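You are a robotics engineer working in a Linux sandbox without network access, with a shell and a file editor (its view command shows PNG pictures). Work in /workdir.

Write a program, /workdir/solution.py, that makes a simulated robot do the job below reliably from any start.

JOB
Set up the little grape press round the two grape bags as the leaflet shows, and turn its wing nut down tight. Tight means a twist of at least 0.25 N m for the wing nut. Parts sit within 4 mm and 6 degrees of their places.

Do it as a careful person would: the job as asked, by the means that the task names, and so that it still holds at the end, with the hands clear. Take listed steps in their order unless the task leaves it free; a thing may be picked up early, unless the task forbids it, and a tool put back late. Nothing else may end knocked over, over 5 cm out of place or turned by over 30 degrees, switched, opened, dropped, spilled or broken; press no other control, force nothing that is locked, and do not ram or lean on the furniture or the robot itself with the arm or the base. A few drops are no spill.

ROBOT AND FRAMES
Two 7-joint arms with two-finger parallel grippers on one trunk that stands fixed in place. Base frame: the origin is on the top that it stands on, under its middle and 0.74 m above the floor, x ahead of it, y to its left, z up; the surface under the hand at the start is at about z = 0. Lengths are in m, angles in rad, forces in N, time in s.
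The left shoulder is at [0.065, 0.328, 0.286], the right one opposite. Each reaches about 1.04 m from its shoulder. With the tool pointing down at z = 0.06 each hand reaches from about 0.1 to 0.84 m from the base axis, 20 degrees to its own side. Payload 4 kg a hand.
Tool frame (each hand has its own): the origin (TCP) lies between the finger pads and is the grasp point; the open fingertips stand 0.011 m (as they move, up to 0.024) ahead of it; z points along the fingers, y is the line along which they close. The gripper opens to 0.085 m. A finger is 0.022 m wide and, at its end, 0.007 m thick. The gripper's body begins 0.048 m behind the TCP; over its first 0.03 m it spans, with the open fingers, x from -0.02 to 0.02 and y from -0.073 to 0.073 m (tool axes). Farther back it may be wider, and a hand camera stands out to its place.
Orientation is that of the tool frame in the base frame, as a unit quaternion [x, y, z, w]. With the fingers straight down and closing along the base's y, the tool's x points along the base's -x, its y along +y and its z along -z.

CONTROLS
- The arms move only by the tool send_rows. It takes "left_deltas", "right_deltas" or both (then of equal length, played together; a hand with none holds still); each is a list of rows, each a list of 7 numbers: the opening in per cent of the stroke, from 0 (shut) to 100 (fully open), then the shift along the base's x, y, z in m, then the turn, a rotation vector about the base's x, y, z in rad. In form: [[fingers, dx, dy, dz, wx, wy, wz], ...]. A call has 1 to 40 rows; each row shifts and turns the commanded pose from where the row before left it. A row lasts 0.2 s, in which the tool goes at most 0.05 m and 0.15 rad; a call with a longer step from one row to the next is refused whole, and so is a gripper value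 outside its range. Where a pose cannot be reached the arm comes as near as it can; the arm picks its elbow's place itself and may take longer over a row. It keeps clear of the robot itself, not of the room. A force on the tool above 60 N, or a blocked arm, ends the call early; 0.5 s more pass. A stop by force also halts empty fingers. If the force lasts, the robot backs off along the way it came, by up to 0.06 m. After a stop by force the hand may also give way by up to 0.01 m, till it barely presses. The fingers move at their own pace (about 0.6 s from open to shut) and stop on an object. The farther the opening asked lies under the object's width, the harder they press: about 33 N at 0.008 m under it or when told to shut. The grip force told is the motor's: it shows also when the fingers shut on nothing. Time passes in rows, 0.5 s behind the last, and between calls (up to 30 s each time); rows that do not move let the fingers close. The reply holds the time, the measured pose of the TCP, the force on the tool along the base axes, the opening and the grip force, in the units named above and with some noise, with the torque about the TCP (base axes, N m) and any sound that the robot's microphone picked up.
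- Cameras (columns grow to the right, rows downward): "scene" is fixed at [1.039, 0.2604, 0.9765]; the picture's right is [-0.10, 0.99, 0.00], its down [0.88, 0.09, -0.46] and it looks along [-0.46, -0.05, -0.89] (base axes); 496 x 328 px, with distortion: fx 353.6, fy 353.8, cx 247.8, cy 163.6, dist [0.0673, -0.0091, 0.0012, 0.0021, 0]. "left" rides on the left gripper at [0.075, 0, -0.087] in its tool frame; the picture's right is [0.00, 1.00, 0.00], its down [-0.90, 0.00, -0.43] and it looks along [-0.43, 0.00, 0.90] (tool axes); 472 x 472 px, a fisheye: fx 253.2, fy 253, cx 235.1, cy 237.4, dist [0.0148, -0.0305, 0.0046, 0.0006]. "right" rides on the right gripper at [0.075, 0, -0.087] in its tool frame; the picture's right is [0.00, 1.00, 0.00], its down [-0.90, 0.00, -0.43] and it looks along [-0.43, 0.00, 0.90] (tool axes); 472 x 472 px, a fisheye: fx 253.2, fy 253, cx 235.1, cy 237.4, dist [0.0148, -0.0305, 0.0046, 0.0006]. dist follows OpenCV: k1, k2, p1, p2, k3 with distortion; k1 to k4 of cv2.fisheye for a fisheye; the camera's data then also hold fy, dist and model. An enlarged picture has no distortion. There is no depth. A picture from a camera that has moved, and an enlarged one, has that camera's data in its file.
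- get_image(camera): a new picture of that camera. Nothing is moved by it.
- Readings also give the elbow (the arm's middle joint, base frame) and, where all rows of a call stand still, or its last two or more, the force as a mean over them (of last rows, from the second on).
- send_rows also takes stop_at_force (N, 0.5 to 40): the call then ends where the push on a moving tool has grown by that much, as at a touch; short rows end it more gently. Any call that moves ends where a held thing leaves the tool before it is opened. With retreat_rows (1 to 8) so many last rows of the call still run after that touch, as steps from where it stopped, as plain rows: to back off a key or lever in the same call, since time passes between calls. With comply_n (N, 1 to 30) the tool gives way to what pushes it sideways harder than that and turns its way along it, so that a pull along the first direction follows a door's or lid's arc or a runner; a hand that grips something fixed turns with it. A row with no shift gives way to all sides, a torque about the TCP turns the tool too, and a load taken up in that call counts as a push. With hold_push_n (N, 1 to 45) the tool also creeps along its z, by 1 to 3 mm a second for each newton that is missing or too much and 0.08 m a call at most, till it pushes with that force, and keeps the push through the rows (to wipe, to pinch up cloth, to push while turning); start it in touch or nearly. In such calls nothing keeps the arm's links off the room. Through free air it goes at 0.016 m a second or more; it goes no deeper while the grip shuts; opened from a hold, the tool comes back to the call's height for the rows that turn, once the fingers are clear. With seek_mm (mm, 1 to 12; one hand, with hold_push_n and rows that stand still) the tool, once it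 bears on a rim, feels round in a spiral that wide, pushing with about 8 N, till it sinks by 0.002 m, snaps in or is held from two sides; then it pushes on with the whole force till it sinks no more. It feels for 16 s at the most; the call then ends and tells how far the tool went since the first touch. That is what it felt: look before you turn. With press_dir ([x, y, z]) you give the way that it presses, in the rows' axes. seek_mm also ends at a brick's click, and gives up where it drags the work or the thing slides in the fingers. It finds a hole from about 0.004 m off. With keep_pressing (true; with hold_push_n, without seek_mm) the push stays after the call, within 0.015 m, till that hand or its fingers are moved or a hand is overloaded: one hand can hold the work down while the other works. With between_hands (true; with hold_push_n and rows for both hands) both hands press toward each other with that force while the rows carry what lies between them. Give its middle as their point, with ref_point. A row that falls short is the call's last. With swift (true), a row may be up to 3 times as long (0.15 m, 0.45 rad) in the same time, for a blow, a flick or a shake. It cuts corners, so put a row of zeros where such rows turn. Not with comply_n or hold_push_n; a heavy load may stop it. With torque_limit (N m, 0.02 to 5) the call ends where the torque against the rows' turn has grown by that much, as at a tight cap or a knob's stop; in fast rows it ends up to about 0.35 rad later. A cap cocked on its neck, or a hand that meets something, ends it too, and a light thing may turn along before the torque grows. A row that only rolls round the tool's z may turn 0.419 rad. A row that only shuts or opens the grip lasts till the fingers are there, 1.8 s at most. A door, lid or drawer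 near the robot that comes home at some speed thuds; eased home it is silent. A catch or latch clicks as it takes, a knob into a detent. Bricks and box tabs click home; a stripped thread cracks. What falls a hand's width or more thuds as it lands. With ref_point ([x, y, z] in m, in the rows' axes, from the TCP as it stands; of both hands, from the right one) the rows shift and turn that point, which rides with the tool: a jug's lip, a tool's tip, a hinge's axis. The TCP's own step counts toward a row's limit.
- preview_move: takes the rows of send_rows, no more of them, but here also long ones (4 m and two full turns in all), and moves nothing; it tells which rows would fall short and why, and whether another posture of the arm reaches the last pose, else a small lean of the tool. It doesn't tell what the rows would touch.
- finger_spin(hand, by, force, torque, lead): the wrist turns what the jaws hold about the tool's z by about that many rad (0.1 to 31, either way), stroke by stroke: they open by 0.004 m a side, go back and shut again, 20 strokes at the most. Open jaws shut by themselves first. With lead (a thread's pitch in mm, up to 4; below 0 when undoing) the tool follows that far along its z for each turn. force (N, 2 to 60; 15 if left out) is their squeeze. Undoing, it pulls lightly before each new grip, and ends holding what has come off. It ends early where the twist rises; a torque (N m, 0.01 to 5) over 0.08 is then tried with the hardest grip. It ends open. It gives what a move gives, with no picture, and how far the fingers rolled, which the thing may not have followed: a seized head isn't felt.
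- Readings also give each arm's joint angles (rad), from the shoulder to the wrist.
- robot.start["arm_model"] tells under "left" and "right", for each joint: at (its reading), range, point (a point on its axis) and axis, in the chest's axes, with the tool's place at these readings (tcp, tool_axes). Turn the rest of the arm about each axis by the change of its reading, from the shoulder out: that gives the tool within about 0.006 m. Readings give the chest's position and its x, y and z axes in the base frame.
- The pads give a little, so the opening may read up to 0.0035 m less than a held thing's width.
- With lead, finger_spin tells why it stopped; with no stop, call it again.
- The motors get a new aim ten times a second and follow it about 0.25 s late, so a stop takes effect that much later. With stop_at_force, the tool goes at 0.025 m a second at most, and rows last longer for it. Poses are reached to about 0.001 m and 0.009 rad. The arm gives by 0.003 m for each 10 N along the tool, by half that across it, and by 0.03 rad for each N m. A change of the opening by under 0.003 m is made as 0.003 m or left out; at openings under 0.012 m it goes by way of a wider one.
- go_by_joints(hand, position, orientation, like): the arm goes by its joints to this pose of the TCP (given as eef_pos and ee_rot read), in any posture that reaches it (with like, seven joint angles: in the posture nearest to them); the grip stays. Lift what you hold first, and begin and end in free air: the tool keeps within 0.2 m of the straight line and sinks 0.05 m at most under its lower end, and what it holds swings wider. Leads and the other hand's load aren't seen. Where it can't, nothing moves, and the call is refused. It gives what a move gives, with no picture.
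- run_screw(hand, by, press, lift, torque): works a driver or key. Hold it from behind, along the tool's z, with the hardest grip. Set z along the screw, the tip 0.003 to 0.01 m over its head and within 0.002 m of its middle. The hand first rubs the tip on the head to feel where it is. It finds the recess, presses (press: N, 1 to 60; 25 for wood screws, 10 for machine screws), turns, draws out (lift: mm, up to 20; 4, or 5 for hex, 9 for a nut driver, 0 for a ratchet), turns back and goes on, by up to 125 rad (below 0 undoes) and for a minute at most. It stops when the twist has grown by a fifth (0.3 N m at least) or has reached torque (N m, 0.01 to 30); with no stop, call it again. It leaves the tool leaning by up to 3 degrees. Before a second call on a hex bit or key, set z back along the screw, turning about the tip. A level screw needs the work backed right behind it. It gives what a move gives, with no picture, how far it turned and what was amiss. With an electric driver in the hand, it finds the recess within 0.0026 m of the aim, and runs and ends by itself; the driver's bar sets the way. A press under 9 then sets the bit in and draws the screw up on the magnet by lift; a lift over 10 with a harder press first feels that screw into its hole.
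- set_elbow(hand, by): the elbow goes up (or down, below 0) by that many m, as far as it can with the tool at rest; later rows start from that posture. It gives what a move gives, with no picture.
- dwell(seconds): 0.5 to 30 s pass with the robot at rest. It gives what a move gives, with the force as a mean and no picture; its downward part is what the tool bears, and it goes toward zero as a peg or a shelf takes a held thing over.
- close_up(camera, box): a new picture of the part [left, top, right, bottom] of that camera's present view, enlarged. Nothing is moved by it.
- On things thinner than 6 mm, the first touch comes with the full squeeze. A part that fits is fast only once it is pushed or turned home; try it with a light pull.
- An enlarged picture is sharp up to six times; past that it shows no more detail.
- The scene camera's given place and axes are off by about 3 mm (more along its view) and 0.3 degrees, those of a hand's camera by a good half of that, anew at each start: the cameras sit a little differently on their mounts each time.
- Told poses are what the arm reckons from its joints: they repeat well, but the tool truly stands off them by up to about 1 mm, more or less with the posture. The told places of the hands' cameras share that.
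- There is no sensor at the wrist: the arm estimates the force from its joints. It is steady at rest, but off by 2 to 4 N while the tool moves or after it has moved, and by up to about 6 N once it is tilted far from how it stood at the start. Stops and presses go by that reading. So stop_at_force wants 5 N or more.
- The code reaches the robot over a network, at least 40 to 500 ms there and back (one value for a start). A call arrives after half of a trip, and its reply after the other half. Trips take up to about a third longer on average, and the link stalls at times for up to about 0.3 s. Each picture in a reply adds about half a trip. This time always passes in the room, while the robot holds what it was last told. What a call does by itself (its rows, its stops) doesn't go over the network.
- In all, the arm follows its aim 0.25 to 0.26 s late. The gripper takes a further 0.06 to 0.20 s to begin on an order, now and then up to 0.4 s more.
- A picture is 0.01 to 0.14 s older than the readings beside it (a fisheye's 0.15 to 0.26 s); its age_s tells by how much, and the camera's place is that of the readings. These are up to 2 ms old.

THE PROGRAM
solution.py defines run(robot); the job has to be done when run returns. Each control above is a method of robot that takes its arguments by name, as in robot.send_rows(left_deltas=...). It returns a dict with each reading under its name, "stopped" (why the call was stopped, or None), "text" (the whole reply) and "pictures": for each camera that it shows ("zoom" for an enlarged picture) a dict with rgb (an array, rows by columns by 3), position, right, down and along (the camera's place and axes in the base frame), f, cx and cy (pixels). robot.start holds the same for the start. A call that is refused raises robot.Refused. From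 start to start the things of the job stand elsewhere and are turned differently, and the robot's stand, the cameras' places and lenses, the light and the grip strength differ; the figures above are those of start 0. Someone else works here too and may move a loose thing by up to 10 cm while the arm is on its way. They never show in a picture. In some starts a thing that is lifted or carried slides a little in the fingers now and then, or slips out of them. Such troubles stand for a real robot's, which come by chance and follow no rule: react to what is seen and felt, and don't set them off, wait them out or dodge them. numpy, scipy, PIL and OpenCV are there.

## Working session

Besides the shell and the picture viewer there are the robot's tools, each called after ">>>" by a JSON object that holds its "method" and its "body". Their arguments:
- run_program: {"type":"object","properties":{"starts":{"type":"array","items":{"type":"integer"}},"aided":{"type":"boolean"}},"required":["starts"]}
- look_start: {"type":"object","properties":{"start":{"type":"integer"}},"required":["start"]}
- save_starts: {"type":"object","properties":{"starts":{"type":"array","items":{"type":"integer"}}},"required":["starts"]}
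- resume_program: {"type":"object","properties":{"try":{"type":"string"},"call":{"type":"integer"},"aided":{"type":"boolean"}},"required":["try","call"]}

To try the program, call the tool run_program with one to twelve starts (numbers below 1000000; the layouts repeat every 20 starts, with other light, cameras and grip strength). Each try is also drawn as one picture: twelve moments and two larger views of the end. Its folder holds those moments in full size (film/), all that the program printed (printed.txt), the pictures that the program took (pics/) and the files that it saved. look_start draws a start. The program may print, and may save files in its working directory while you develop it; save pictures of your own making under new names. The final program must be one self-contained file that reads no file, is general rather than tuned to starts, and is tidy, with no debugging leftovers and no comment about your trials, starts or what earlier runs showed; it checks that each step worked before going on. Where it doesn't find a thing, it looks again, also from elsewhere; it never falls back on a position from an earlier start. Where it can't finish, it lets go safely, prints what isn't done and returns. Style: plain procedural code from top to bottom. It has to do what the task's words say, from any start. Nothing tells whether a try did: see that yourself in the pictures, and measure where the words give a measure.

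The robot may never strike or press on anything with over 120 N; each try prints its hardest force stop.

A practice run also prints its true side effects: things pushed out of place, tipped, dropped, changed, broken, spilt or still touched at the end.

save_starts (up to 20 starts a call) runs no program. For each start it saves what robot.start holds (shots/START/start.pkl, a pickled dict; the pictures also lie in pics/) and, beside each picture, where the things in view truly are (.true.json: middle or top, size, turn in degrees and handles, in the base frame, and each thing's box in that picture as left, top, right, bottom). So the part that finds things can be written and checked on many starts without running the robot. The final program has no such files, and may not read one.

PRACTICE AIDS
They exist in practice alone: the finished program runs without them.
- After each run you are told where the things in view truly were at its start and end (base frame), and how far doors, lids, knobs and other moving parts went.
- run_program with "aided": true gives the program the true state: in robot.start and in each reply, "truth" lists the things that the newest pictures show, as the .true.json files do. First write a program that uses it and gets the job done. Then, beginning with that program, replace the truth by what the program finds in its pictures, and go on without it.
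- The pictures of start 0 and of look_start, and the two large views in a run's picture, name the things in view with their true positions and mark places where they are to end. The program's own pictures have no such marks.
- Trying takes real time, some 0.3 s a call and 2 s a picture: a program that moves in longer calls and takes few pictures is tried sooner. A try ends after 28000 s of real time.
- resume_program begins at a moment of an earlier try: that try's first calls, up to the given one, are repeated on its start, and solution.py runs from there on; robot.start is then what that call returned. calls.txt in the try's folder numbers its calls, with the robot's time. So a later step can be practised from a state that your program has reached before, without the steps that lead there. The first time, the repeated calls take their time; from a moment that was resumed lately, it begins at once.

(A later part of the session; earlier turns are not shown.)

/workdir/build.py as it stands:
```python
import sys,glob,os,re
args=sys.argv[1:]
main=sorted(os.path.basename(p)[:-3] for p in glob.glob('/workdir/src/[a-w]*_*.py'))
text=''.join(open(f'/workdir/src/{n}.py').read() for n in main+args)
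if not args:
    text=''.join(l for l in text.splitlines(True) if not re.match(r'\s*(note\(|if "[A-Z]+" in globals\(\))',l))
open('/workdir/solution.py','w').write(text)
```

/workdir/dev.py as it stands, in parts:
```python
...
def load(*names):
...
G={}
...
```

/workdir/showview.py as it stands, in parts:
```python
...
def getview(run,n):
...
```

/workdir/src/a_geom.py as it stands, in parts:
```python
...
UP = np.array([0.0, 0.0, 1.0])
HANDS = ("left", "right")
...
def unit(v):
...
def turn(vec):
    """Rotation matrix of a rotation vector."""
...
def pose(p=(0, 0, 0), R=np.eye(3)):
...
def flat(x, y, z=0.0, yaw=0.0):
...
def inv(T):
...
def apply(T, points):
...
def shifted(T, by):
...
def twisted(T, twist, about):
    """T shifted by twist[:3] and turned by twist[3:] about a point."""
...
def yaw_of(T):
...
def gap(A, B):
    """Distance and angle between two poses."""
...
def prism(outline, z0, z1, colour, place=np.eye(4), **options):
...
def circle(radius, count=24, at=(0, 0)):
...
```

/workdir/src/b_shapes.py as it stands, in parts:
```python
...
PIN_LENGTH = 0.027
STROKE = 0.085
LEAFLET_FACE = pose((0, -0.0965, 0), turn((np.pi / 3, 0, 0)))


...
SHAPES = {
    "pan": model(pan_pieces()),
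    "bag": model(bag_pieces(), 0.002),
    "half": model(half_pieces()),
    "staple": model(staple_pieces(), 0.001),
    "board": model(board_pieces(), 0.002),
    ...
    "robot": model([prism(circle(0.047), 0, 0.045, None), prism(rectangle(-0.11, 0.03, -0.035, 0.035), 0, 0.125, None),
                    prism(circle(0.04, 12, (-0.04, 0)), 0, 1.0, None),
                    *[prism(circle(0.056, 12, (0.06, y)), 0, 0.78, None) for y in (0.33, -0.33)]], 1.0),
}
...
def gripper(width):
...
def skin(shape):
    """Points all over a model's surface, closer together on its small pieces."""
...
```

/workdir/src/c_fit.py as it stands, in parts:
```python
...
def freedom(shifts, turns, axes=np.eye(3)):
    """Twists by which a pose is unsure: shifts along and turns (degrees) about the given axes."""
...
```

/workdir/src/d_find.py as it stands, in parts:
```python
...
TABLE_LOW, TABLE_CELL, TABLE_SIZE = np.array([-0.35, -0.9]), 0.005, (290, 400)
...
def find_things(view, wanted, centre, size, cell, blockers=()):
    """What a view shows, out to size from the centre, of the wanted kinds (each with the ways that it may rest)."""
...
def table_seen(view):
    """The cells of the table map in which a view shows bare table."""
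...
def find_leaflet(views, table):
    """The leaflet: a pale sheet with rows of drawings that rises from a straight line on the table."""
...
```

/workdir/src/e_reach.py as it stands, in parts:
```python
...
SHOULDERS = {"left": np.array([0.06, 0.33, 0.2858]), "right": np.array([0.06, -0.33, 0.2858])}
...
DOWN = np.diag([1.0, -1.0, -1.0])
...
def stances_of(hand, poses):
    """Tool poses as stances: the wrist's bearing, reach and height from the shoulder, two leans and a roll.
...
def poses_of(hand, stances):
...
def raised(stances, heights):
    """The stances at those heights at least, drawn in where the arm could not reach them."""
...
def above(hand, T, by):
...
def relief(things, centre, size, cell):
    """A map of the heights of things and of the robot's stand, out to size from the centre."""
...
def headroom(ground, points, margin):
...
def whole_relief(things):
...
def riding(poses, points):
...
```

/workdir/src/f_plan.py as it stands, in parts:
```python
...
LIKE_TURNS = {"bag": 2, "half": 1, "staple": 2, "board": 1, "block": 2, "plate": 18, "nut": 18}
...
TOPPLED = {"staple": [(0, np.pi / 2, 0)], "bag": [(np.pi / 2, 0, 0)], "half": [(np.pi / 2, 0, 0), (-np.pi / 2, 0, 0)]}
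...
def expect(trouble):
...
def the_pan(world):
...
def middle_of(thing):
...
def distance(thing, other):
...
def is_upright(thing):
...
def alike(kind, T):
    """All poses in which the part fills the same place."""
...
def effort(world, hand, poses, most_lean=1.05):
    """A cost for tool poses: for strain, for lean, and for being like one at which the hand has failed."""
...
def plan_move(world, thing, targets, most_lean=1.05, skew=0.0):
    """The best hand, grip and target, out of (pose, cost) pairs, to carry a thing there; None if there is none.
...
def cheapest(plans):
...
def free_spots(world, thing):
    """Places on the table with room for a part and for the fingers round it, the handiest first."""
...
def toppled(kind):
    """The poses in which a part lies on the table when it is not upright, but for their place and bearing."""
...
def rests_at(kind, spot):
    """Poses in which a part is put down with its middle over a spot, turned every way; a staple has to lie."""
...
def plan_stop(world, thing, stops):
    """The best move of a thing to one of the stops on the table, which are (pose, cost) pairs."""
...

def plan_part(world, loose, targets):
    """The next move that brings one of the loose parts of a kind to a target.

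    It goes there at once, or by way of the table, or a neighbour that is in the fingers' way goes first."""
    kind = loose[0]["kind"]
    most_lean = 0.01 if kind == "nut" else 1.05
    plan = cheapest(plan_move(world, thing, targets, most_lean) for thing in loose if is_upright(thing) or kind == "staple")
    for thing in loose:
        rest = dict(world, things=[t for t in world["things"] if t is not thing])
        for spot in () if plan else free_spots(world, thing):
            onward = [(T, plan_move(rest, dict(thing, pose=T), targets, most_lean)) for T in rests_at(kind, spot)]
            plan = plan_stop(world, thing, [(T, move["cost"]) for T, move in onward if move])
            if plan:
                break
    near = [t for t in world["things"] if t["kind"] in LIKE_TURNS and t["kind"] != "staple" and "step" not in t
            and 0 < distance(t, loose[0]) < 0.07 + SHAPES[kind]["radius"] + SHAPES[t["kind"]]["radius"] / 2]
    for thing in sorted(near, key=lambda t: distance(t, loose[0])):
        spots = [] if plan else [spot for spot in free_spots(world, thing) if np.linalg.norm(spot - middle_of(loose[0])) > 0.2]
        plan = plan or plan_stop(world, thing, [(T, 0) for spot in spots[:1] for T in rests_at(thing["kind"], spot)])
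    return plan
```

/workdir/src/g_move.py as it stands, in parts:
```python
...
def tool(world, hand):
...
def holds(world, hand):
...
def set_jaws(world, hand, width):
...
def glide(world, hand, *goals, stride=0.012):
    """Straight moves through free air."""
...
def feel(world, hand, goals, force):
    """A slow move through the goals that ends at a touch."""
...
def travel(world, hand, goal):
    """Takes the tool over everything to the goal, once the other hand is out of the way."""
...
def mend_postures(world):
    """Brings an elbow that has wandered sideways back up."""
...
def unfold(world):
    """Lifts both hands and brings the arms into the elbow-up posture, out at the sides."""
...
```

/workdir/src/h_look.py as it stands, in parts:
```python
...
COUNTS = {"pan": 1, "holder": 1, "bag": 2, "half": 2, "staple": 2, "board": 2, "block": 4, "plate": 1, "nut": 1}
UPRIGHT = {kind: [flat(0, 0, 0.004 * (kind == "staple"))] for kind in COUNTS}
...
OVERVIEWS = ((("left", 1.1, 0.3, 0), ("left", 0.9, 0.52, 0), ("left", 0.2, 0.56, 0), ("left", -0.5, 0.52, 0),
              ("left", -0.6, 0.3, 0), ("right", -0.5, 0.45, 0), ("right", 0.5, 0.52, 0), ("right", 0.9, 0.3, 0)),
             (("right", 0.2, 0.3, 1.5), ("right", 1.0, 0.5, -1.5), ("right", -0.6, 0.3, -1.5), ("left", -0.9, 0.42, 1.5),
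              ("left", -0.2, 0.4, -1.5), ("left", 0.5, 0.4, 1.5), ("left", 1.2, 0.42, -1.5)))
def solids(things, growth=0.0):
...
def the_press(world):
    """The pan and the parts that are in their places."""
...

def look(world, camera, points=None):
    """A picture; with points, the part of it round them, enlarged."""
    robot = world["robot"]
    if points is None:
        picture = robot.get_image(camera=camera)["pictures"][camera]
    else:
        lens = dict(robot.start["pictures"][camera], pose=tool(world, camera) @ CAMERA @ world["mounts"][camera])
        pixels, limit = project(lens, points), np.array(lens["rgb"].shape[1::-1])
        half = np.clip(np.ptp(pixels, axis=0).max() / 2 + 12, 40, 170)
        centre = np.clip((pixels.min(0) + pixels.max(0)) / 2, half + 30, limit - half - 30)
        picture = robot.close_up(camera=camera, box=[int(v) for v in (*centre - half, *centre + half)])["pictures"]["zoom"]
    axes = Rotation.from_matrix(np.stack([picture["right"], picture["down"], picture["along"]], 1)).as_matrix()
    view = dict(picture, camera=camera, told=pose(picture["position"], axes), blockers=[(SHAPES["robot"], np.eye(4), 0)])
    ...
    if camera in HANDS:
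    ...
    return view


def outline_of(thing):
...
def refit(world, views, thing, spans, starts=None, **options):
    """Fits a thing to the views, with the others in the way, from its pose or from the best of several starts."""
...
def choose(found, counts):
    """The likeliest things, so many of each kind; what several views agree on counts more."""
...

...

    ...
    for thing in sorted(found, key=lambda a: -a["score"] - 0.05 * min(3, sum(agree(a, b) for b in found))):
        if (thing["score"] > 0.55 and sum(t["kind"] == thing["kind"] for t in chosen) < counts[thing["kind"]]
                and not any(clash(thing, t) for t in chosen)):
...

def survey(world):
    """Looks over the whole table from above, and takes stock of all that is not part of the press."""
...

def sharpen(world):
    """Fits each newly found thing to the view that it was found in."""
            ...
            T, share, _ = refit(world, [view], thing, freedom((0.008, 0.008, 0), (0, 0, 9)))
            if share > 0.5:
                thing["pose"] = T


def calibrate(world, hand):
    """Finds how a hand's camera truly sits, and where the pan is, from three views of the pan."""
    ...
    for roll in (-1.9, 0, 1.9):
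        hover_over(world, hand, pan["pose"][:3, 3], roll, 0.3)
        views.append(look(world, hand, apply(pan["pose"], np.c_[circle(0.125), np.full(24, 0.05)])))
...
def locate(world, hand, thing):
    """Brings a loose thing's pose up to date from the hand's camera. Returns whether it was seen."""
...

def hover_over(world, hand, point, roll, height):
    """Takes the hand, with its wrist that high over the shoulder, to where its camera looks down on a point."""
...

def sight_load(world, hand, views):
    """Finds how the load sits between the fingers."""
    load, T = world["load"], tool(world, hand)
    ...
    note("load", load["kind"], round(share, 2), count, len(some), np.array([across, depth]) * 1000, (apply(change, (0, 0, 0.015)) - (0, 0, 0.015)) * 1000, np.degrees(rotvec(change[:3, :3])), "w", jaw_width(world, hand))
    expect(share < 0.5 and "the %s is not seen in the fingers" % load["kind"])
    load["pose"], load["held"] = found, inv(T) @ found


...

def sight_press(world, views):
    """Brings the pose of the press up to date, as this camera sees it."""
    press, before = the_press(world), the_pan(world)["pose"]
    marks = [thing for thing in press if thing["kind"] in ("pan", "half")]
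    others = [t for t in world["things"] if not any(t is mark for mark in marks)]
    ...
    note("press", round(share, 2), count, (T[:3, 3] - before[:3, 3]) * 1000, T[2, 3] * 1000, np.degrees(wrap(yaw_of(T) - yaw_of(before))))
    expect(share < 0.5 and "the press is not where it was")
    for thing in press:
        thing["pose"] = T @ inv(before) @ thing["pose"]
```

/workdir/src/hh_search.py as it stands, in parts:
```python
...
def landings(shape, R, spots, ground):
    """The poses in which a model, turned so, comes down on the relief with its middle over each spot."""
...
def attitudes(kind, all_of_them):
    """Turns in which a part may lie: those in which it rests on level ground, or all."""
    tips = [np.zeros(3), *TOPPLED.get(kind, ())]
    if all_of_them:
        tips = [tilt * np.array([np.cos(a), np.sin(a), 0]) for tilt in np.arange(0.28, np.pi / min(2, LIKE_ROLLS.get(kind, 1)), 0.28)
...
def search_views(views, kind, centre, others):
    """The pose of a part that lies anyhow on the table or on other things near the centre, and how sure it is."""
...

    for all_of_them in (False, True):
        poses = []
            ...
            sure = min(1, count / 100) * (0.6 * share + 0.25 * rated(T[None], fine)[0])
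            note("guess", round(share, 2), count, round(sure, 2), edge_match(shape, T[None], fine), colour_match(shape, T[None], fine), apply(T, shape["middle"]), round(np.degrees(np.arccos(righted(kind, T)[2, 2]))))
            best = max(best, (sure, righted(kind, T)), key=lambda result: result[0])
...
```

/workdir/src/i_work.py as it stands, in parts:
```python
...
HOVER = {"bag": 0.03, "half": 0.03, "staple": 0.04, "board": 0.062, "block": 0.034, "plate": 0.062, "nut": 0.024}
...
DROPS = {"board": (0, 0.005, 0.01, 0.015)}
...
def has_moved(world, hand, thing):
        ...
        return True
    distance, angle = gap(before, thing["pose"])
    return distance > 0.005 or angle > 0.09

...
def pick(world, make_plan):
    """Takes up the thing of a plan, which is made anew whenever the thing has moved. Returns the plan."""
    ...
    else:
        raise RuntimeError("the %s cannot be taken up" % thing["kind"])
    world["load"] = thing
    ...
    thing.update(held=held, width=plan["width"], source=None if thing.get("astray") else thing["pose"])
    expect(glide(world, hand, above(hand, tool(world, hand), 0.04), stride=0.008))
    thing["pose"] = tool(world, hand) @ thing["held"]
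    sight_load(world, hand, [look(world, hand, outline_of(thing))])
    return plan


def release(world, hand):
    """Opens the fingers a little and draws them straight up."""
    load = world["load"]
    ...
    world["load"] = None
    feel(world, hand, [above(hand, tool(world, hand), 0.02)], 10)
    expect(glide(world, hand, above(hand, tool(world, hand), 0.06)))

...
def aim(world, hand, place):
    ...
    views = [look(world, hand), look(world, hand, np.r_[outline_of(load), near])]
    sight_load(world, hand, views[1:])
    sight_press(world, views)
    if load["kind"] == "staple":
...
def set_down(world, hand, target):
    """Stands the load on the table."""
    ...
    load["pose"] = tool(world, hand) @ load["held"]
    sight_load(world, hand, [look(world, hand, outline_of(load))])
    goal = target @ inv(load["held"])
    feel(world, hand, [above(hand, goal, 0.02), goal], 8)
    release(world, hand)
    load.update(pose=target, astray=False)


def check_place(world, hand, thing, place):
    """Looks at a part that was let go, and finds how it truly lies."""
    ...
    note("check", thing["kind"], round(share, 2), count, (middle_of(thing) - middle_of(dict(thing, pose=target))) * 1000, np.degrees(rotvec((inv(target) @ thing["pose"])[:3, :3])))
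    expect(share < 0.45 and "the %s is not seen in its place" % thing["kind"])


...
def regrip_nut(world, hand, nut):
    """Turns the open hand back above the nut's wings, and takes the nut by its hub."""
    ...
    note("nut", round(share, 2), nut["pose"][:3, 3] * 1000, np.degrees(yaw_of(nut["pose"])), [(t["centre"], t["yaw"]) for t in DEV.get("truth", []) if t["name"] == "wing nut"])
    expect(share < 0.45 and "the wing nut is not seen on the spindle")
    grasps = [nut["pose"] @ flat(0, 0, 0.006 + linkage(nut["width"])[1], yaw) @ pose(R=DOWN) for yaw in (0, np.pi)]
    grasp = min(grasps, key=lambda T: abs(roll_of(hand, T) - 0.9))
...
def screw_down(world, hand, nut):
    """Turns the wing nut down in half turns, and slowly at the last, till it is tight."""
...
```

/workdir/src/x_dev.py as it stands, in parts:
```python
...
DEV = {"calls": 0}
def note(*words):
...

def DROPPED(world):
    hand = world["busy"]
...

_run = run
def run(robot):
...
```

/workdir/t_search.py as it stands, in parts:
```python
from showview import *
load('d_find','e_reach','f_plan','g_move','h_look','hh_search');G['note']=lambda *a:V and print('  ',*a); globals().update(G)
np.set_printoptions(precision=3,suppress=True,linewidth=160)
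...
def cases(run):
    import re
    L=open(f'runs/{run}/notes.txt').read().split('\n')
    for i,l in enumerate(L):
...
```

```bash
cd /workdir && grep -v joints runs/019_start23/notes.txt | sed -n 14,30p | cut -c1-300; python showview.py 019_start25 61 84 89 && cp v/a.png v/b.png && ls runs/019_start23/view00[89]*.png
```

```text
[72] [('pan', [0.376, 0.201], -134), ('leaflet', [0.364, 0.556], 48), ('plate', [0.14, -0.204], 0), ('bag', [0.263, 0.046], 98), ('bag', [0.615, 0.246], 27), ('board', [0.31, -0.145], 127), ('block', [0.622, 0.466], 51), ('block', [0.357, -0.048], 165), ('block', [0.829, 0.415], 142), ('staple', [0.
[72] plan bag left 2.0 [0.615, 0.246, 0.0] 0.062 [-0.041, 0.668, 0.052, -0.153, 0.275, 0.507] False
[75] locate bag [((1.0), 144, (0.6)), ((1.0), 144, (0.6))]
[77] locate bag [((1.0), 150, (0.2)), ((1.0), 150, (0.2))]
[80] grip 0.039 27.6 [0.001, 0.004]
[82] load bag 1.0 107 1 [-0.419, 0.227] [-0.4, -0.388, -0.264] [-0.127, 0.252, -0.341] w 0.039
[86] load bag 1.0 107 1 [0.195, 0.135] [0.129, -0.694, 0.106] [0.385, -0.548, -0.085] w 0.039
[86] press 0.85 760 [-0.565, -0.832, 0.0] 0.0 -0.216
[89] lower [-0.119, 0.206, 0.504] None [-0.8, -0.2, -0.2]
[93] press 0.89 738 [0.08, 0.128, 0.0] 0.0 -0.116
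[93] check bag 0.98 142 [-0.169, -0.452, 0.69] [0.227, 0.149, -0.782]
[93] TROUBLE no grip takes a bag to its place [0.384, 0.149, 0.164]
[111] [('pan', [0.376, 0.2], -134), ('leaflet', [0.364, 0.556], 48), ('plate', [0.14, -0.204], 0), ('bag', [0.27, 0.045], 95), ('board', [0.31, -0.144], 128), ('block', [0.622, 0.466], 51), ('block', [0.358, -0.048], 165), ('board', [0.699, 0.349], 116), ('holder', [0.551, 0.015], 45), ('staple', [0
[111] plan bag left 2.4 [0.27, 0.045, 0.0] 0.062 [-1.044, 0.435, 0.058, 0.088, 0.19, -0.435] False
[114] locate bag [((1.0), 146, (1.4)), ((1.0), 146, (1.4))]
[116] locate bag [((1.0), 150, (0.2)), ((1.0), 150, (0.2))]
[119] grip 0.039 28.0 [0.0, 0.006]
runs/019_start23/view0082.png
runs/019_start23/view0085.png
runs/019_start23/view0086.png
runs/019_start23/view0093.png
runs/019_start23/view0096.png
runs/019_start23/view0098.png
```

View /workdir/v/b.png

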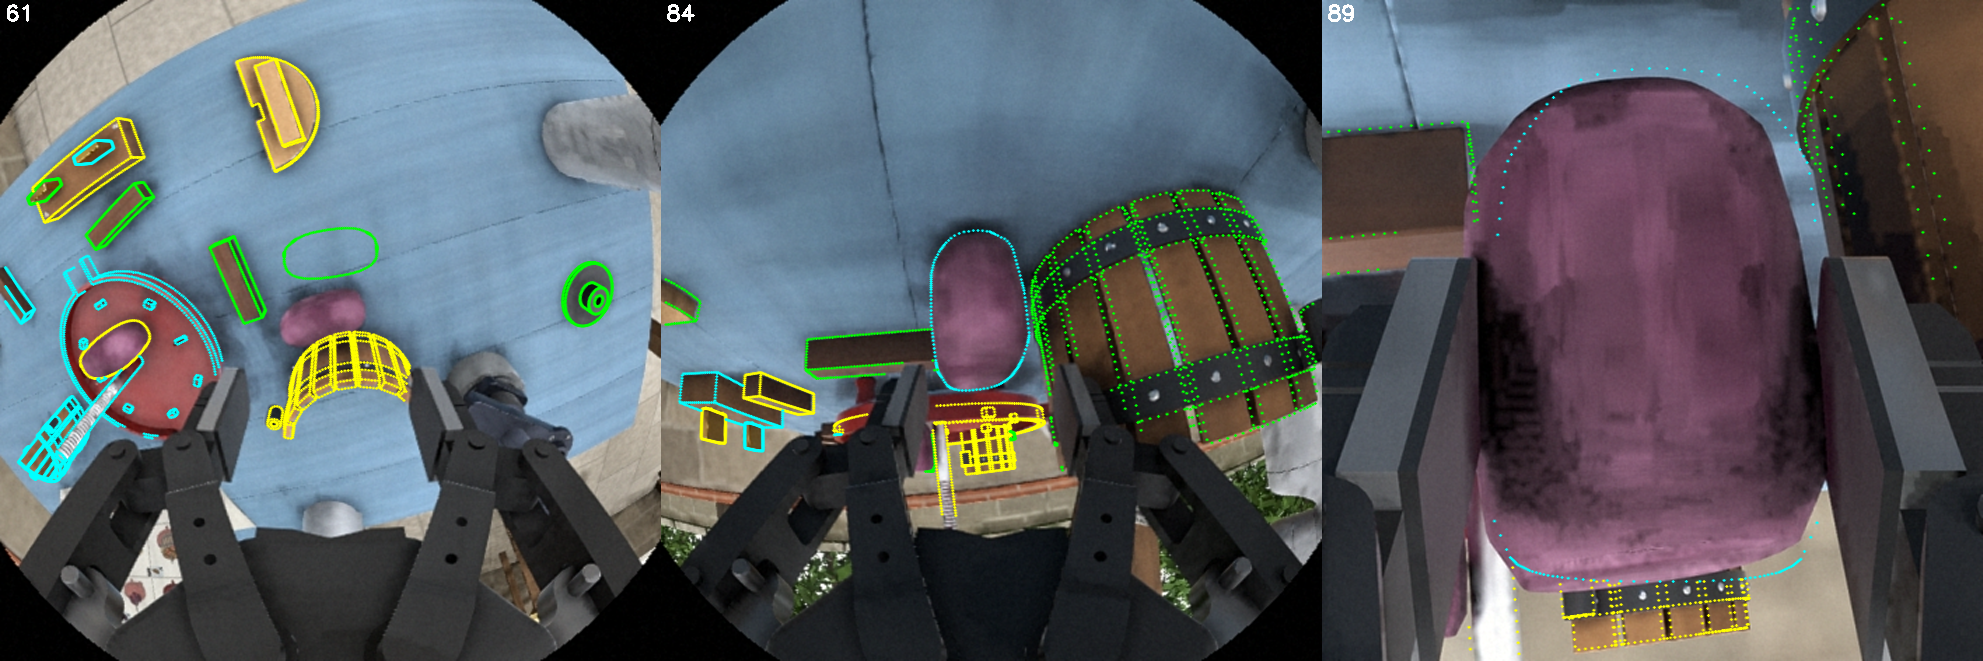

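```bash
cd /workdir && cp -r src bak/src_c && python - <<'EOF'
import re
def sub(fn, a, b, n=1):
    s=open(fn).read(); assert s.count(a)>=1, (fn,a); open(fn,'w').write(s.replace(a,b) if n==0 else s.replace(a,b,n))

# ---- f_plan: removal of things that are in the way
s=open('src/f_plan.py').read()
i=s.index('def plan_part(')
s=s[:i]+'''def plan_removal(world, things):
    """The move of the first of the things that can be taken to a free spot, well away from where it is."""
    for thing in things:
        spots = sorted(free_spots(world, thing), key=lambda spot: np.linalg.norm(spot - middle_of(thing)) < 0.15)
        for spot in spots[:2]:
            plan = plan_stop(world, thing, [(T, 0) for T in rests_at(thing["kind"], spot)])
            if plan:
                return plan
    return None


def plan_part(world, loose, targets):
    """The next move that brings one of the loose parts of a kind to a target.

    It goes there at once, or by way of the table, or a neighbour that is in the fingers' way goes first."""
    kind = loose[0]["kind"]
    most_lean = 0.01 if kind == "nut" else 1.05
    plan = cheapest(plan_move(world, thing, targets, most_lean) for thing in loose if is_upright(thing) or kind == "staple")
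    for thing in loose:
        rest = dict(world, things=[t for t in world["things"] if t is not thing])
        for spot in () if plan else free_spots(world, thing):
            onward = [(T, plan_move(rest, dict(thing, pose=T), targets, most_lean)) for T in rests_at(kind, spot)]
            plan = plan_stop(world, thing, [(T, move["cost"]) for T, move in onward if move])
            if plan:
                break
    near = [t for t in world["things"] if t["kind"] in LIKE_TURNS and t["kind"] != "staple" and "step" not in t
            and 0 < distance(t, loose[0]) < 0.07 + SHAPES[kind]["radius"] + SHAPES[t["kind"]]["radius"] / 2]
    return plan or plan_removal(world, sorted(near, key=lambda t: distance(t, loose[0])))
'''
open('src/f_plan.py','w').write(s)

# ---- h_look
s=open('src/h_look.py').read()
i=s.index('def survey('); j=s.index('def sharpen(')
s=s[:i]+'''def missing(world):
    """How many things of each kind are not known."""
    counts = {kind: count - sum(t["kind"] == kind for t in world["things"]) for kind, count in COUNTS.items()}
    return {kind: count for kind, count in counts.items() if count > 0}


def survey(world):
    """Looks over the whole table from above for the things that are not known."""
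    counts, views, found = missing(world), [], []
    wanted = {kind: UPRIGHT[kind] + toppled(kind) * (kind in world["fallen"]) for kind in counts}
    for overviews in OVERVIEWS:
        for hand, bearing, reach, roll in overviews:
            travel(world, hand, poses_of(hand, np.array([bearing, reach, 0.42, 0, 0, roll]))[0])
            views.append(look(world, hand))
            world["bare"] |= table_seen(views[-1])
            found += [dict(thing, view=views[-1], lost=thing["kind"] in world["fallen"]) for thing in
                      find_things(views[-1], wanted, tool(world, hand)[:3, 3], 0.45, 0.0025, solids(world["things"]))]
        chosen = choose(found, counts)
        if sum(thing["score"] > 0.68 for thing in chosen) == sum(counts.values()):
            break
    world["things"] += chosen
    if not any(thing["kind"] == "leaflet" for thing in world["things"]):
        world["things"].append(find_leaflet(views, world["bare"]))


'''+s[j:]
s=s.replace('''if (thing["score"] > 0.55 and sum(''','''if (thing["score"] > (0.4 if thing["lost"] else 0.55) and sum(''')
s=s.replace('''        hover_over(world, hand, pan["pose"][:3, 3], roll, 0.3)''','''        hover_over(world, hand, pan["pose"][:3, 3], roll)''')
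i=s.index('def hover_over('); j=s.index('def sight_load(')
s=s[:i]+'''def hover_over(world, hand, point, roll):
    """Takes the hand to where its camera looks down on a point, clear of the robot's posts and of all things."""
    for post in POSTS:
        point = np.r_[post + unit(point[:2] - post) * max(0.2, np.linalg.norm(point[:2] - post)), 0]
    stance = np.r_[stances_of(hand, pose(point, DOWN))[0, :5], roll]
    poses = poses_of(hand, raised(np.tile(stance, (5, 1)), np.linspace(0.3, 0.46, 5)))
    room = headroom(whole_relief(world["things"]), riding(poses, skin(gripper(STROKE))[::3]), 0.024)
    travel(world, hand, poses[np.argmax(np.minimum(room, 0.02))])


def look_for(world, hand, thing):
    """Looks from higher up, and from several sides, for a thing that is not where it was."""
    for roll in () if thing.get("astray") else (0, 1.8, -1.8):
        hover_over(world, hand, middle_of(thing), roll)
        if locate(world, hand, thing):
            return
    lose(thing, "is not where it was")


'''+s[j:]
s=s.replace('''def look(world, camera, points=None):''','''def lose(thing, how):
    """Notes that a thing has to be searched for, and breaks off what was being done."""
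    thing["lost"] = True
    raise RuntimeError("the %s %s" % (thing["kind"], how))


def look(world, camera, points=None):''')
s=s.replace('''    """Finds how the load sits between the fingers."""''','''    """Finds how the load sits between the fingers. Returns whether it is seen there."""''')
s=s.replace('''    expect(share < 0.5 and "the %s is not seen in the fingers" % load["kind"])
    load["pose"], load["held"] = found, inv(T) @ found
''','''    if share > 0.5:
        load["pose"], load["held"] = found, inv(T) @ found
    return share > 0.5
''')
s=s.replace('''    expect(share < 0.5 and "the press is not where it was")
    for thing in press:
        thing["pose"] = T @ inv(before) @ thing["pose"]
''','''    if share < 0.5:
        lose(the_pan(world), "is not where it was")
    move_press(world, T)
''')
s=s.replace('''    press, before = the_press(world), the_pan(world)["pose"]
    marks = [thing for thing in press if''','''    before = the_pan(world)["pose"]
    marks = [thing for thing in the_press(world) if''')
s=s.replace('''def sight_press(''','''def move_press(world, T):
    """Notes a new pose of the pan, and of all that stands in it."""
    change = T @ inv(the_pan(world)["pose"])
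    for thing in the_press(world):
        thing["pose"] = change @ thing["pose"]


def sight_press(''')
open('src/h_look.py','w').write(s)

sub('src/b_shapes.py','''STROKE = 0.085
''','''STROKE = 0.085
POSTS = np.array([[-0.04, 0], [0.06, 0.33], [0.06, -0.33]])
''')
sub('src/b_shapes.py','''prism(circle(0.04, 12, (-0.04, 0)), 0, 1.0, None),
                    *[prism(circle(0.056, 12, (0.06, y)), 0, 0.78, None) for y in (0.33, -0.33)]], 1.0),''','''prism(circle(0.04, 12, POSTS[0]), 0, 1.0, None),
                    *[prism(circle(0.056, 12, post), 0, 0.78, None) for post in POSTS[1:]]], 1.0),''')

# ---- hh_search
s=open('src/hh_search.py').read()
s+='''

def search_for(world, thing):
    """Looks closely, from three sides, for a thing that is not where it should be. Returns the views if it is found."""
    kind, point, views = thing["kind"], middle_of(thing) * (1, 1, 0), []
    hand = min(HANDS, key=lambda hand: abs(np.linalg.norm((point - SHOULDERS[hand])[:2]) - 0.45))
    for roll in (0, 1.9, -1.9):
        hover_over(world, hand, point, roll)
        views.append(look(world, hand, point + np.c_[circle(0.16), np.full(24, 0.05)]))
    others = [t for t in world["things"] if t is not thing and not t.get("lost") and not (kind == "pan" and "step" in t)]
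    T, sure = search_views(views, kind, point, others)
    middle = apply(T, SHAPES[kind]["middle"])
    note("SEARCH", kind, round(sure, 2), middle, round(np.degrees(np.arccos(min(1, T[2, 2])))), [(t["centre"], t["yaw"], t.get("tilt")) for t in DEV.get("truth", []) if kind in t["name"]])
    if sure < 0.55:
        return None
    level = flat(*middle[:2], 0, yaw_of(T)) @ shifted(UPRIGHT[kind][0], -SHAPES[kind]["middle"] * (1, 1, 0))
    landed = landings(SHAPES[kind], T[:3, :3], middle[None, :2], relief(others, point, 0.3, 0.0015))[0]
    astray = kind != "pan" and (gap(T, level)[0] > 0.006 or gap(T, level)[1] > 0.1)
    if kind == "pan":
        move_press(world, level)
    thing.update(pose=level if not astray else landed if gap(T, landed)[0] < 0.004 else T, astray=astray, lost=False)
    return views
'''
s=s.replace('for all_of_them in (False, True):','for all_of_them in (False,) if kind == "pan" else (False, True):')
s=s.replace('''    tips = [np.zeros(3), *TOPPLED.get(kind, ())]
''','''    tips = [np.zeros(3), *TOPPLED.get(kind, ())]
''')
s=s.replace('''            note("guess", round(share, 2)''','''            if "GUESS" in globals(): note("guess", round(share, 2)''')
open('src/hh_search.py','w').write(s)

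# ---- i_work
sub('src/i_work.py','''    distance, angle = gap(before, thing["pose"])
    return distance > 0.005 or angle > 0.09''','''    shift, angle = gap(before, thing["pose"])
    return shift > 0.005 or angle > 0.09''')
sub('src/i_work.py','''        raise RuntimeError("the %s cannot be taken up" % thing["kind"])''','''        lose(thing, "cannot be taken up")''')
sub('src/i_work.py','''    expect(glide(world, hand, above(hand, tool(world, hand), 0.04), stride=0.008))
    thing["pose"] = tool(world, hand) @ thing["held"]
    sight_load(world, hand, [look(world, hand, outline_of(thing))])
''','''    expect(glide(world, hand, above(hand, tool(world, hand), 0.04 if thing["kind"] == "staple" else 0.025), stride=0.008))
    thing["pose"] = tool(world, hand) @ thing["held"]
    expect(not sight_load(world, hand, [look(world, hand, outline_of(thing))]) and "the load is not seen in the fingers")
''')
sub('src/i_work.py','''def release(world, hand):
    """Opens the fingers a little and draws them straight up."""''','''def release(world, hand, back=0.0):
    """Opens the fingers a little, and draws them back along their length by so much and then straight up."""''')
sub('src/i_work.py','''    feel(world, hand, [above(hand, tool(world, hand), 0.02)], 10)
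''','''    clear = tool(world, hand) @ pose(-back * UP)
    feel(world, hand, [clear, above(hand, clear, 0.02)], 10)
''')
sub('src/i_work.py','''    sight_load(world, hand, views[1:])
''','''    expect(not sight_load(world, hand, views[1:]) and "the load is not seen in the fingers")
''')
sub('src/i_work.py','''    sight_load(world, hand, [look(world, hand, outline_of(load))])
    goal = target @ inv(load["held"])
    feel(world, hand, [above(hand, goal, 0.02), goal], 8)
    release(world, hand)
    load.update(pose=target, astray=False)
''','''    seen = sight_load(world, hand, [look(world, hand, outline_of(load))])
    goal = target @ inv(load["held"])
    feel(world, hand, [above(hand, goal, 0.02), goal], 8)
    release(world, hand, 0.015 * (load["kind"] == "half"))
    load.update(pose=target, astray=target[2, 2] < 0.99)
    if not seen:
        lose(load, "was set down unseen")
''')
sub('src/i_work.py','''    expect(share < 0.45 and "the %s is not seen in its place" % thing["kind"])
''','''    if share < 0.45:
        lose(thing, "is not seen in its place")
    if "REVIEW" in globals(): REVIEW(world, views)
''')
sub('src/i_work.py','''    expect(share < 0.45 and "the wing nut is not seen on the spindle")
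''','''    if share < 0.45:
        lose(nut, "is not seen on the spindle")
''')
EOF
cat > t_review.py <<'EOF'
from showview import *
import re
load('d_find','e_reach','f_plan','g_move','h_look','hh_search');G['note']=lambda *a:None; globals().update(G)
np.set_printoptions(precision=1,suppress=True,linewidth=160)
for run in sys.argv[1:]:
    for l in open(f'runs/{run}/notes.txt'):
        if ' check ' not in l: continue
        n=int(l[1:l.index(']')]);v,d=getview(run,n);w={'things':d['things']};out=[]
        for t in w['things']:
            if 'step' not in t: continue
            _,s0,c0=refit(w,[v],t,freedom((.001,.001,.001),(.5,.5,1)),search=False)
            T,s,c=refit(w,[v],t,freedom((.008,.008,.002),(2,2,10)))
            dd=1000*distance(t,dict(t,pose=T))
            if c0>=30 and (s0<.7 or dd>2.5): out.append('%s%d %.2f/%.2f n%d d%.1f'%(t['kind'][:3],t['step'],s0,s,c0,dd))
        if out: print(run[-2:],n,l.split()[2],'|'.join(out))
EOF
python t_review.py 019_start24 019_start27 019_start32 019_start33
```

```text
24 250 block blo4 0.90/0.93 n135 d5.5
24 269 block sta2 0.64/1.00 n55 d2.7|blo4 0.96/0.96 n49 d2.9
24 288 plate blo4 0.99/0.99 n90 d5.0|blo5 0.83/0.75 n75 d2.7|blo4 0.98/0.72 n46 d7.7
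27 280 block blo4 0.76/0.94 n50 d2.8
27 299 plate boa3 0.91/0.94 n79 d3.6
32 198 board sta2 0.61/1.00 n51 d2.5
32 278 block blo4 0.88/0.83 n88 d4.2
32 297 plate blo4 0.93/0.92 n30 d4.2
33 230 board sta2 0.27/1.00 n48 d3.2
33 306 block blo4 0.90/0.93 n88 d4.6|blo5 0.90/0.88 n144 d3.2
33 325 plate boa3 0.93/0.94 n149 d3.1
```

```bash
cd /workdir && cat > src/j_job.py <<'EOF'


# ---------------------------------------------------------------- the job

MOST_MOVES, MOST_MISHAPS = 90, 8


def free_places(world, step):
    taken = [thing["seat"] for thing in world["things"] if thing.get("step") == step]
    return [(seat, place) for seat, place in enumerate(STEPS[step][1]) if seat not in taken]


def open_steps(world):
    return [step for step in range(len(STEPS)) if free_places(world, step)]


def near_press(world, thing, margin):
    return np.linalg.norm((middle_of(thing) - the_pan(world)["pose"][:3, 3])[:2]) < 0.11 + margin


def strays(world):
    """The parts that lie in the pan but are not in place, the uppermost first."""
    return sorted((t for t in world["things"] if t.get("astray") and near_press(world, t, 0)), key=lambda t: -middle_of(t)[2])


def sits(world, thing, place, slack):
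    """Whether a part sits within the slack (m) of a place, and is turned off it by as little."""
    kind, target = thing["kind"], the_pan(world)["pose"] @ place
    off = middle_of(thing) - apply(target, SHAPES[kind]["middle"])
    tilt = np.arccos(min(1, thing["pose"][2, 2]))
    turned = 0 if kind == "plate" else min(gap(T, thing["pose"])[1] for T in alike(kind, target))
    return max(np.hypot(*off[:2]), abs(off[2])) < slack and max(tilt, turned) < 28 * slack


def tighten(world, hand, step, nut):
    """Runs the wing nut, which is on the spindle, down and tight."""
    if not world["load"]:
        hover_over(world, hand, nut["pose"][:3, 3], 0)
        regrip_nut(world, hand, nut)
    screw_down(world, hand, nut)
    note("tight")
    release(world, hand)
    nut.update(step=step, seat=0, astray=False)


def advance(world, step):
    """Makes one move of a step: books a part that sits well, clears the press, or brings a part in or nearer."""
    kind = STEPS[step][0]
    options = [(T, drop) for _, place in free_places(world, step) for T in alike(kind, place) for drop in DROPS.get(kind, (0,))]

    def make_plan():
        loose = strays(world) or [t for t in world["things"] if t["kind"] == kind and "step" not in t]
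        expect(not loose and "no %s is found" % kind)
        if len(strays(world)) > 1 or loose[0]["kind"] != kind:
            plan = plan_removal(world, loose)
        else:
            plan = plan_part(world, loose, [(shifted(the_pan(world)["pose"] @ T, drop * UP), 200 * drop) for T, drop in options])
        return plan or lose(loose[0], "cannot be gripped where it lies")

    for thing in (t for t in strays(world) if t["kind"] == kind):
        if thing.get("threaded"):
            return tighten(world, thing["threaded"], step, thing)
        for seat, place in free_places(world, step):
            if kind != "nut" and sits(world, thing, place, 0.0032 + 0.0004 * world["redone"][step]):
                return thing.update(step=step, seat=seat, astray=False)
    world["redone"][step] += bool(strays(world))
    plan = pick(world, make_plan)
    hand, thing = plan["hand"], plan["thing"]
    if "stop" in plan:
        return set_down(world, hand, plan["stop"])
    place, drop = options[plan["choice"]]
    lower(world, hand, place, drop)
    thing["astray"] = True
    if kind == "nut":
        thing["threaded"] = hand
        return tighten(world, hand, step, thing)
    release(world, hand)
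    check_place(world, hand, thing, place)


def put_away(world):
    """Frees the hand: what it still holds goes back to where it came from, or else to a free spot on the table."""
    hand, load = world["busy"], world["load"]
    world["reading"] = world["robot"].dwell(seconds=0.8)
    for who, goal in world["goals"] if not load or holds(world, hand) else ():
        world["failures"][who].append(goal)
    world["goals"] = []
    if load and load.get("threaded"):
        release(world, hand)
    elif load and holds(world, hand):
        source, load["source"] = load["source"], None
        targets = [source] if source is not None else [T for spot in free_spots(world, load) for T in rests_at(load["kind"], spot)]
        expect(not targets and "there is no room on the table for the %s" % load["kind"])
        set_down(world, hand, targets[effort(world, hand, np.array(targets) @ inv(load["held"])).argmin()])
    elif load:
        load.update(pose=tool(world, hand) @ load["held"], lost=True)
        world["fallen"].add(load["kind"])
        world["load"] = None


def review_press(world, views):
    """Takes a part that has been knocked out of its place off the books, and with it the parts of later steps."""
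    knocked = len(STEPS)
    for thing in sorted((t for t in the_press(world) if "step" in t), key=lambda t: t["step"]):
        before = refit(world, views, thing, freedom((0.001, 0.001, 0.001), (0.5, 0.5, 1)), search=False)[1]
        T, share, count = refit(world, views, thing, freedom((0.008, 0.008, 0.002), (2, 2, 10)))
        note("review", thing["kind"], round(before, 2), round(share, 2), count, 1000 * distance(thing, dict(thing, pose=T)))
        if count > 90 and (share < 0.45 or share > before + 0.05):
            thing.update(pose=T, lost=share < 0.6)
        if thing["step"] > knocked or thing.get("lost") or not sits(world, thing, STEPS[thing["step"]][1][thing["seat"]], 0.0048):
            knocked = min(knocked, thing.pop("step"))
            thing["astray"] = True


def search_for_lost(world):
    """Searches for each thing that is lost, and forgets one that is not found near where it was."""
    for thing in iter(lambda: next((t for t in world["things"] if t.get("lost")), None), None):
        views = search_for(world, thing)
        if not views and thing["kind"] == "pan":
            thing["lost"] = False
        elif not views:
            world["things"] = [t for t in world["things"] if t is not thing]
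        elif near_press(world, thing, SHAPES[thing["kind"]]["radius"]):
            review_press(world, views)


def regroup(world):
    """After a mishap: frees the hand and finds what is lost; after several, takes stock of the table anew."""
    put_away(world)
    mend_postures(world)
    search_for_lost(world)
    if world["mishaps"] % 3 == 0:
        world["things"] = [t for t in world["things"] if t["kind"] in ("pan", "leaflet") or "step" in t or t.get("astray")]
    if missing(world):
        survey(world)
        sharpen(world)
        search_for_lost(world)
    note([(t["kind"], np.round(middle_of(t)[:2], 3).tolist(), round(np.degrees(yaw_of(t["pose"])))) for t in world["things"] if "step" not in t])


def begin(world):
    """Takes stock of the table, and finds how the hands' cameras sit."""
    world["things"] = []
    unfold(world)
    survey(world)
    for hand in ("right", "left"):
        calibrate(world, hand)
    sharpen(world)
    note([(t["kind"], np.round(middle_of(t)[:2], 3).tolist(), round(np.degrees(yaw_of(t["pose"])))) for t in world["things"]])


def let_down(world):
    """Lowers the load where it is till it bears on something, and lets it go."""
    hand = world["busy"]
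    feel(world, hand, [shifted(tool(world, hand), (0.012 - tool(world, hand)[2, 3]) * UP)], 8)
    release(world, hand)


def succeeds(world, tries, action, *arguments):
    """Tries an action so many times. Returns whether it went well."""
    for _ in range(tries):
        try:
            action(world, *arguments)
            return True
        except (RuntimeError, world["robot"].Refused) as trouble:
            print("Trouble:", trouble)
            note("TROUBLE", str(trouble)[:200], world["busy"] and tool(world, world["busy"])[:3, 3])
    return False


def assemble(world):
    """Works on the first of the leaflet's steps that is not done, till all are or too many moves in a row go wrong."""
    for _ in range(MOST_MOVES):
        if not open_steps(world) or world["mishaps"] > MOST_MISHAPS:
            return
        if succeeds(world, 1, advance, open_steps(world)[0]):
            world["mishaps"], world["goals"] = 0, []
        else:
            world["mishaps"] += 1
            if not succeeds(world, 3, regroup):
                return


def run(robot):
    world = {"robot": robot, "reading": robot.start, "opening": dict.fromkeys(HANDS, STROKE), "busy": None, "load": None,
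             "goals": [], "failures": {hand: [] for hand in HANDS}, "mounts": dict.fromkeys(HANDS, np.eye(4)), "things": [],
             "fallen": set(), "mishaps": 0, "redone": [0] * len(STEPS), "bare": np.zeros(TABLE_SIZE, bool)}
    if succeeds(world, 3, begin):
        assemble(world)
    if not succeeds(world, 3, put_away) and world["load"]:
        succeeds(world, 1, let_down)
    if world["busy"] and not succeeds(world, 3, park, world["busy"]):
        print("Not done: the hands are not clear.")
    undone = ["%s (%d)" % (STEPS[step][0], len(free_places(world, step))) for step in open_steps(world)]
    print("Not done: " + ", ".join(undone) + "." if undone else "The press is set up and its wing nut is tight.")
EOF
python - <<'EOF'
s=open('/workdir/src/x_dev.py').read()
i=s.index('def DROPPED(');j=s.index('_run = run')
open('/workdir/src/x_dev.py','w').write(s[:i]+s[j:])
EOF
cat > src/x_chaos.py <<'EOF'


# dev only: deliberate drops
CHAOS = {}


def chaos_drop(world, hand, spec, place):
    load = world["load"]; kind = load["kind"]
    rng = np.random.default_rng(DEV["calls"])
    where, tip, height = spec
    if where == "press":
        T = shifted(the_pan(world)["pose"] @ place, np.r_[rng.normal(size=2) * 0.02, HOVER[kind] + height])
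        T = twisted(T, np.r_[0, 0, 0, tip], apply(T, SHAPES[kind]["middle"]))
        goal = T @ inv(load["held"])
    else:
        best = None
        for spot in free_spots(world, load)[:2]:
            for yaw in np.arange(0, 6.28, 0.3):
                T = flat(*spot, yaw) @ pose(R=turn(tip))
                T = shifted(T, (height - apply(T, SHAPES[kind]["corners"])[:, 2].min()) * UP)
                e = effort(world, hand, (T @ inv(load["held"]))[None], 1.4)[0]
                if best is None or e < best[0]:
                    best = (e, T)
        goal = best[1] @ inv(load["held"])
    note("CHAOS", kind, spec)
    travel(world, hand, goal)
    set_jaws(world, hand, 0.07)
    glide(world, hand, above(hand, tool(world, hand), 0.06))
    raise RuntimeError("chaos drop")


_lower = lower
def lower(world, hand, place, drop):
    todo = CHAOS.get(world["load"]["kind"], [])
    if todo:
        spec = todo.pop(0)
        if spec:
            chaos_drop(world, hand, spec, place)
    _lower(world, hand, place, drop)
EOF
cat > src/x_c1.py <<'EOF'


STEPS = STEPS[1:3]
CHAOS.update(half=[("table", (-0.8, 0, 0), 0.01), None, ("table", (-0.8, 0, 0), 0.01)], staple=[("table", (0, 0, 0), 0.05), None, ("press", (0, 0, 0), 0.02)])
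EOF
python build.py x_dev x_chaos x_c1 && python -c "import solution"
```

```text
(no output)
```

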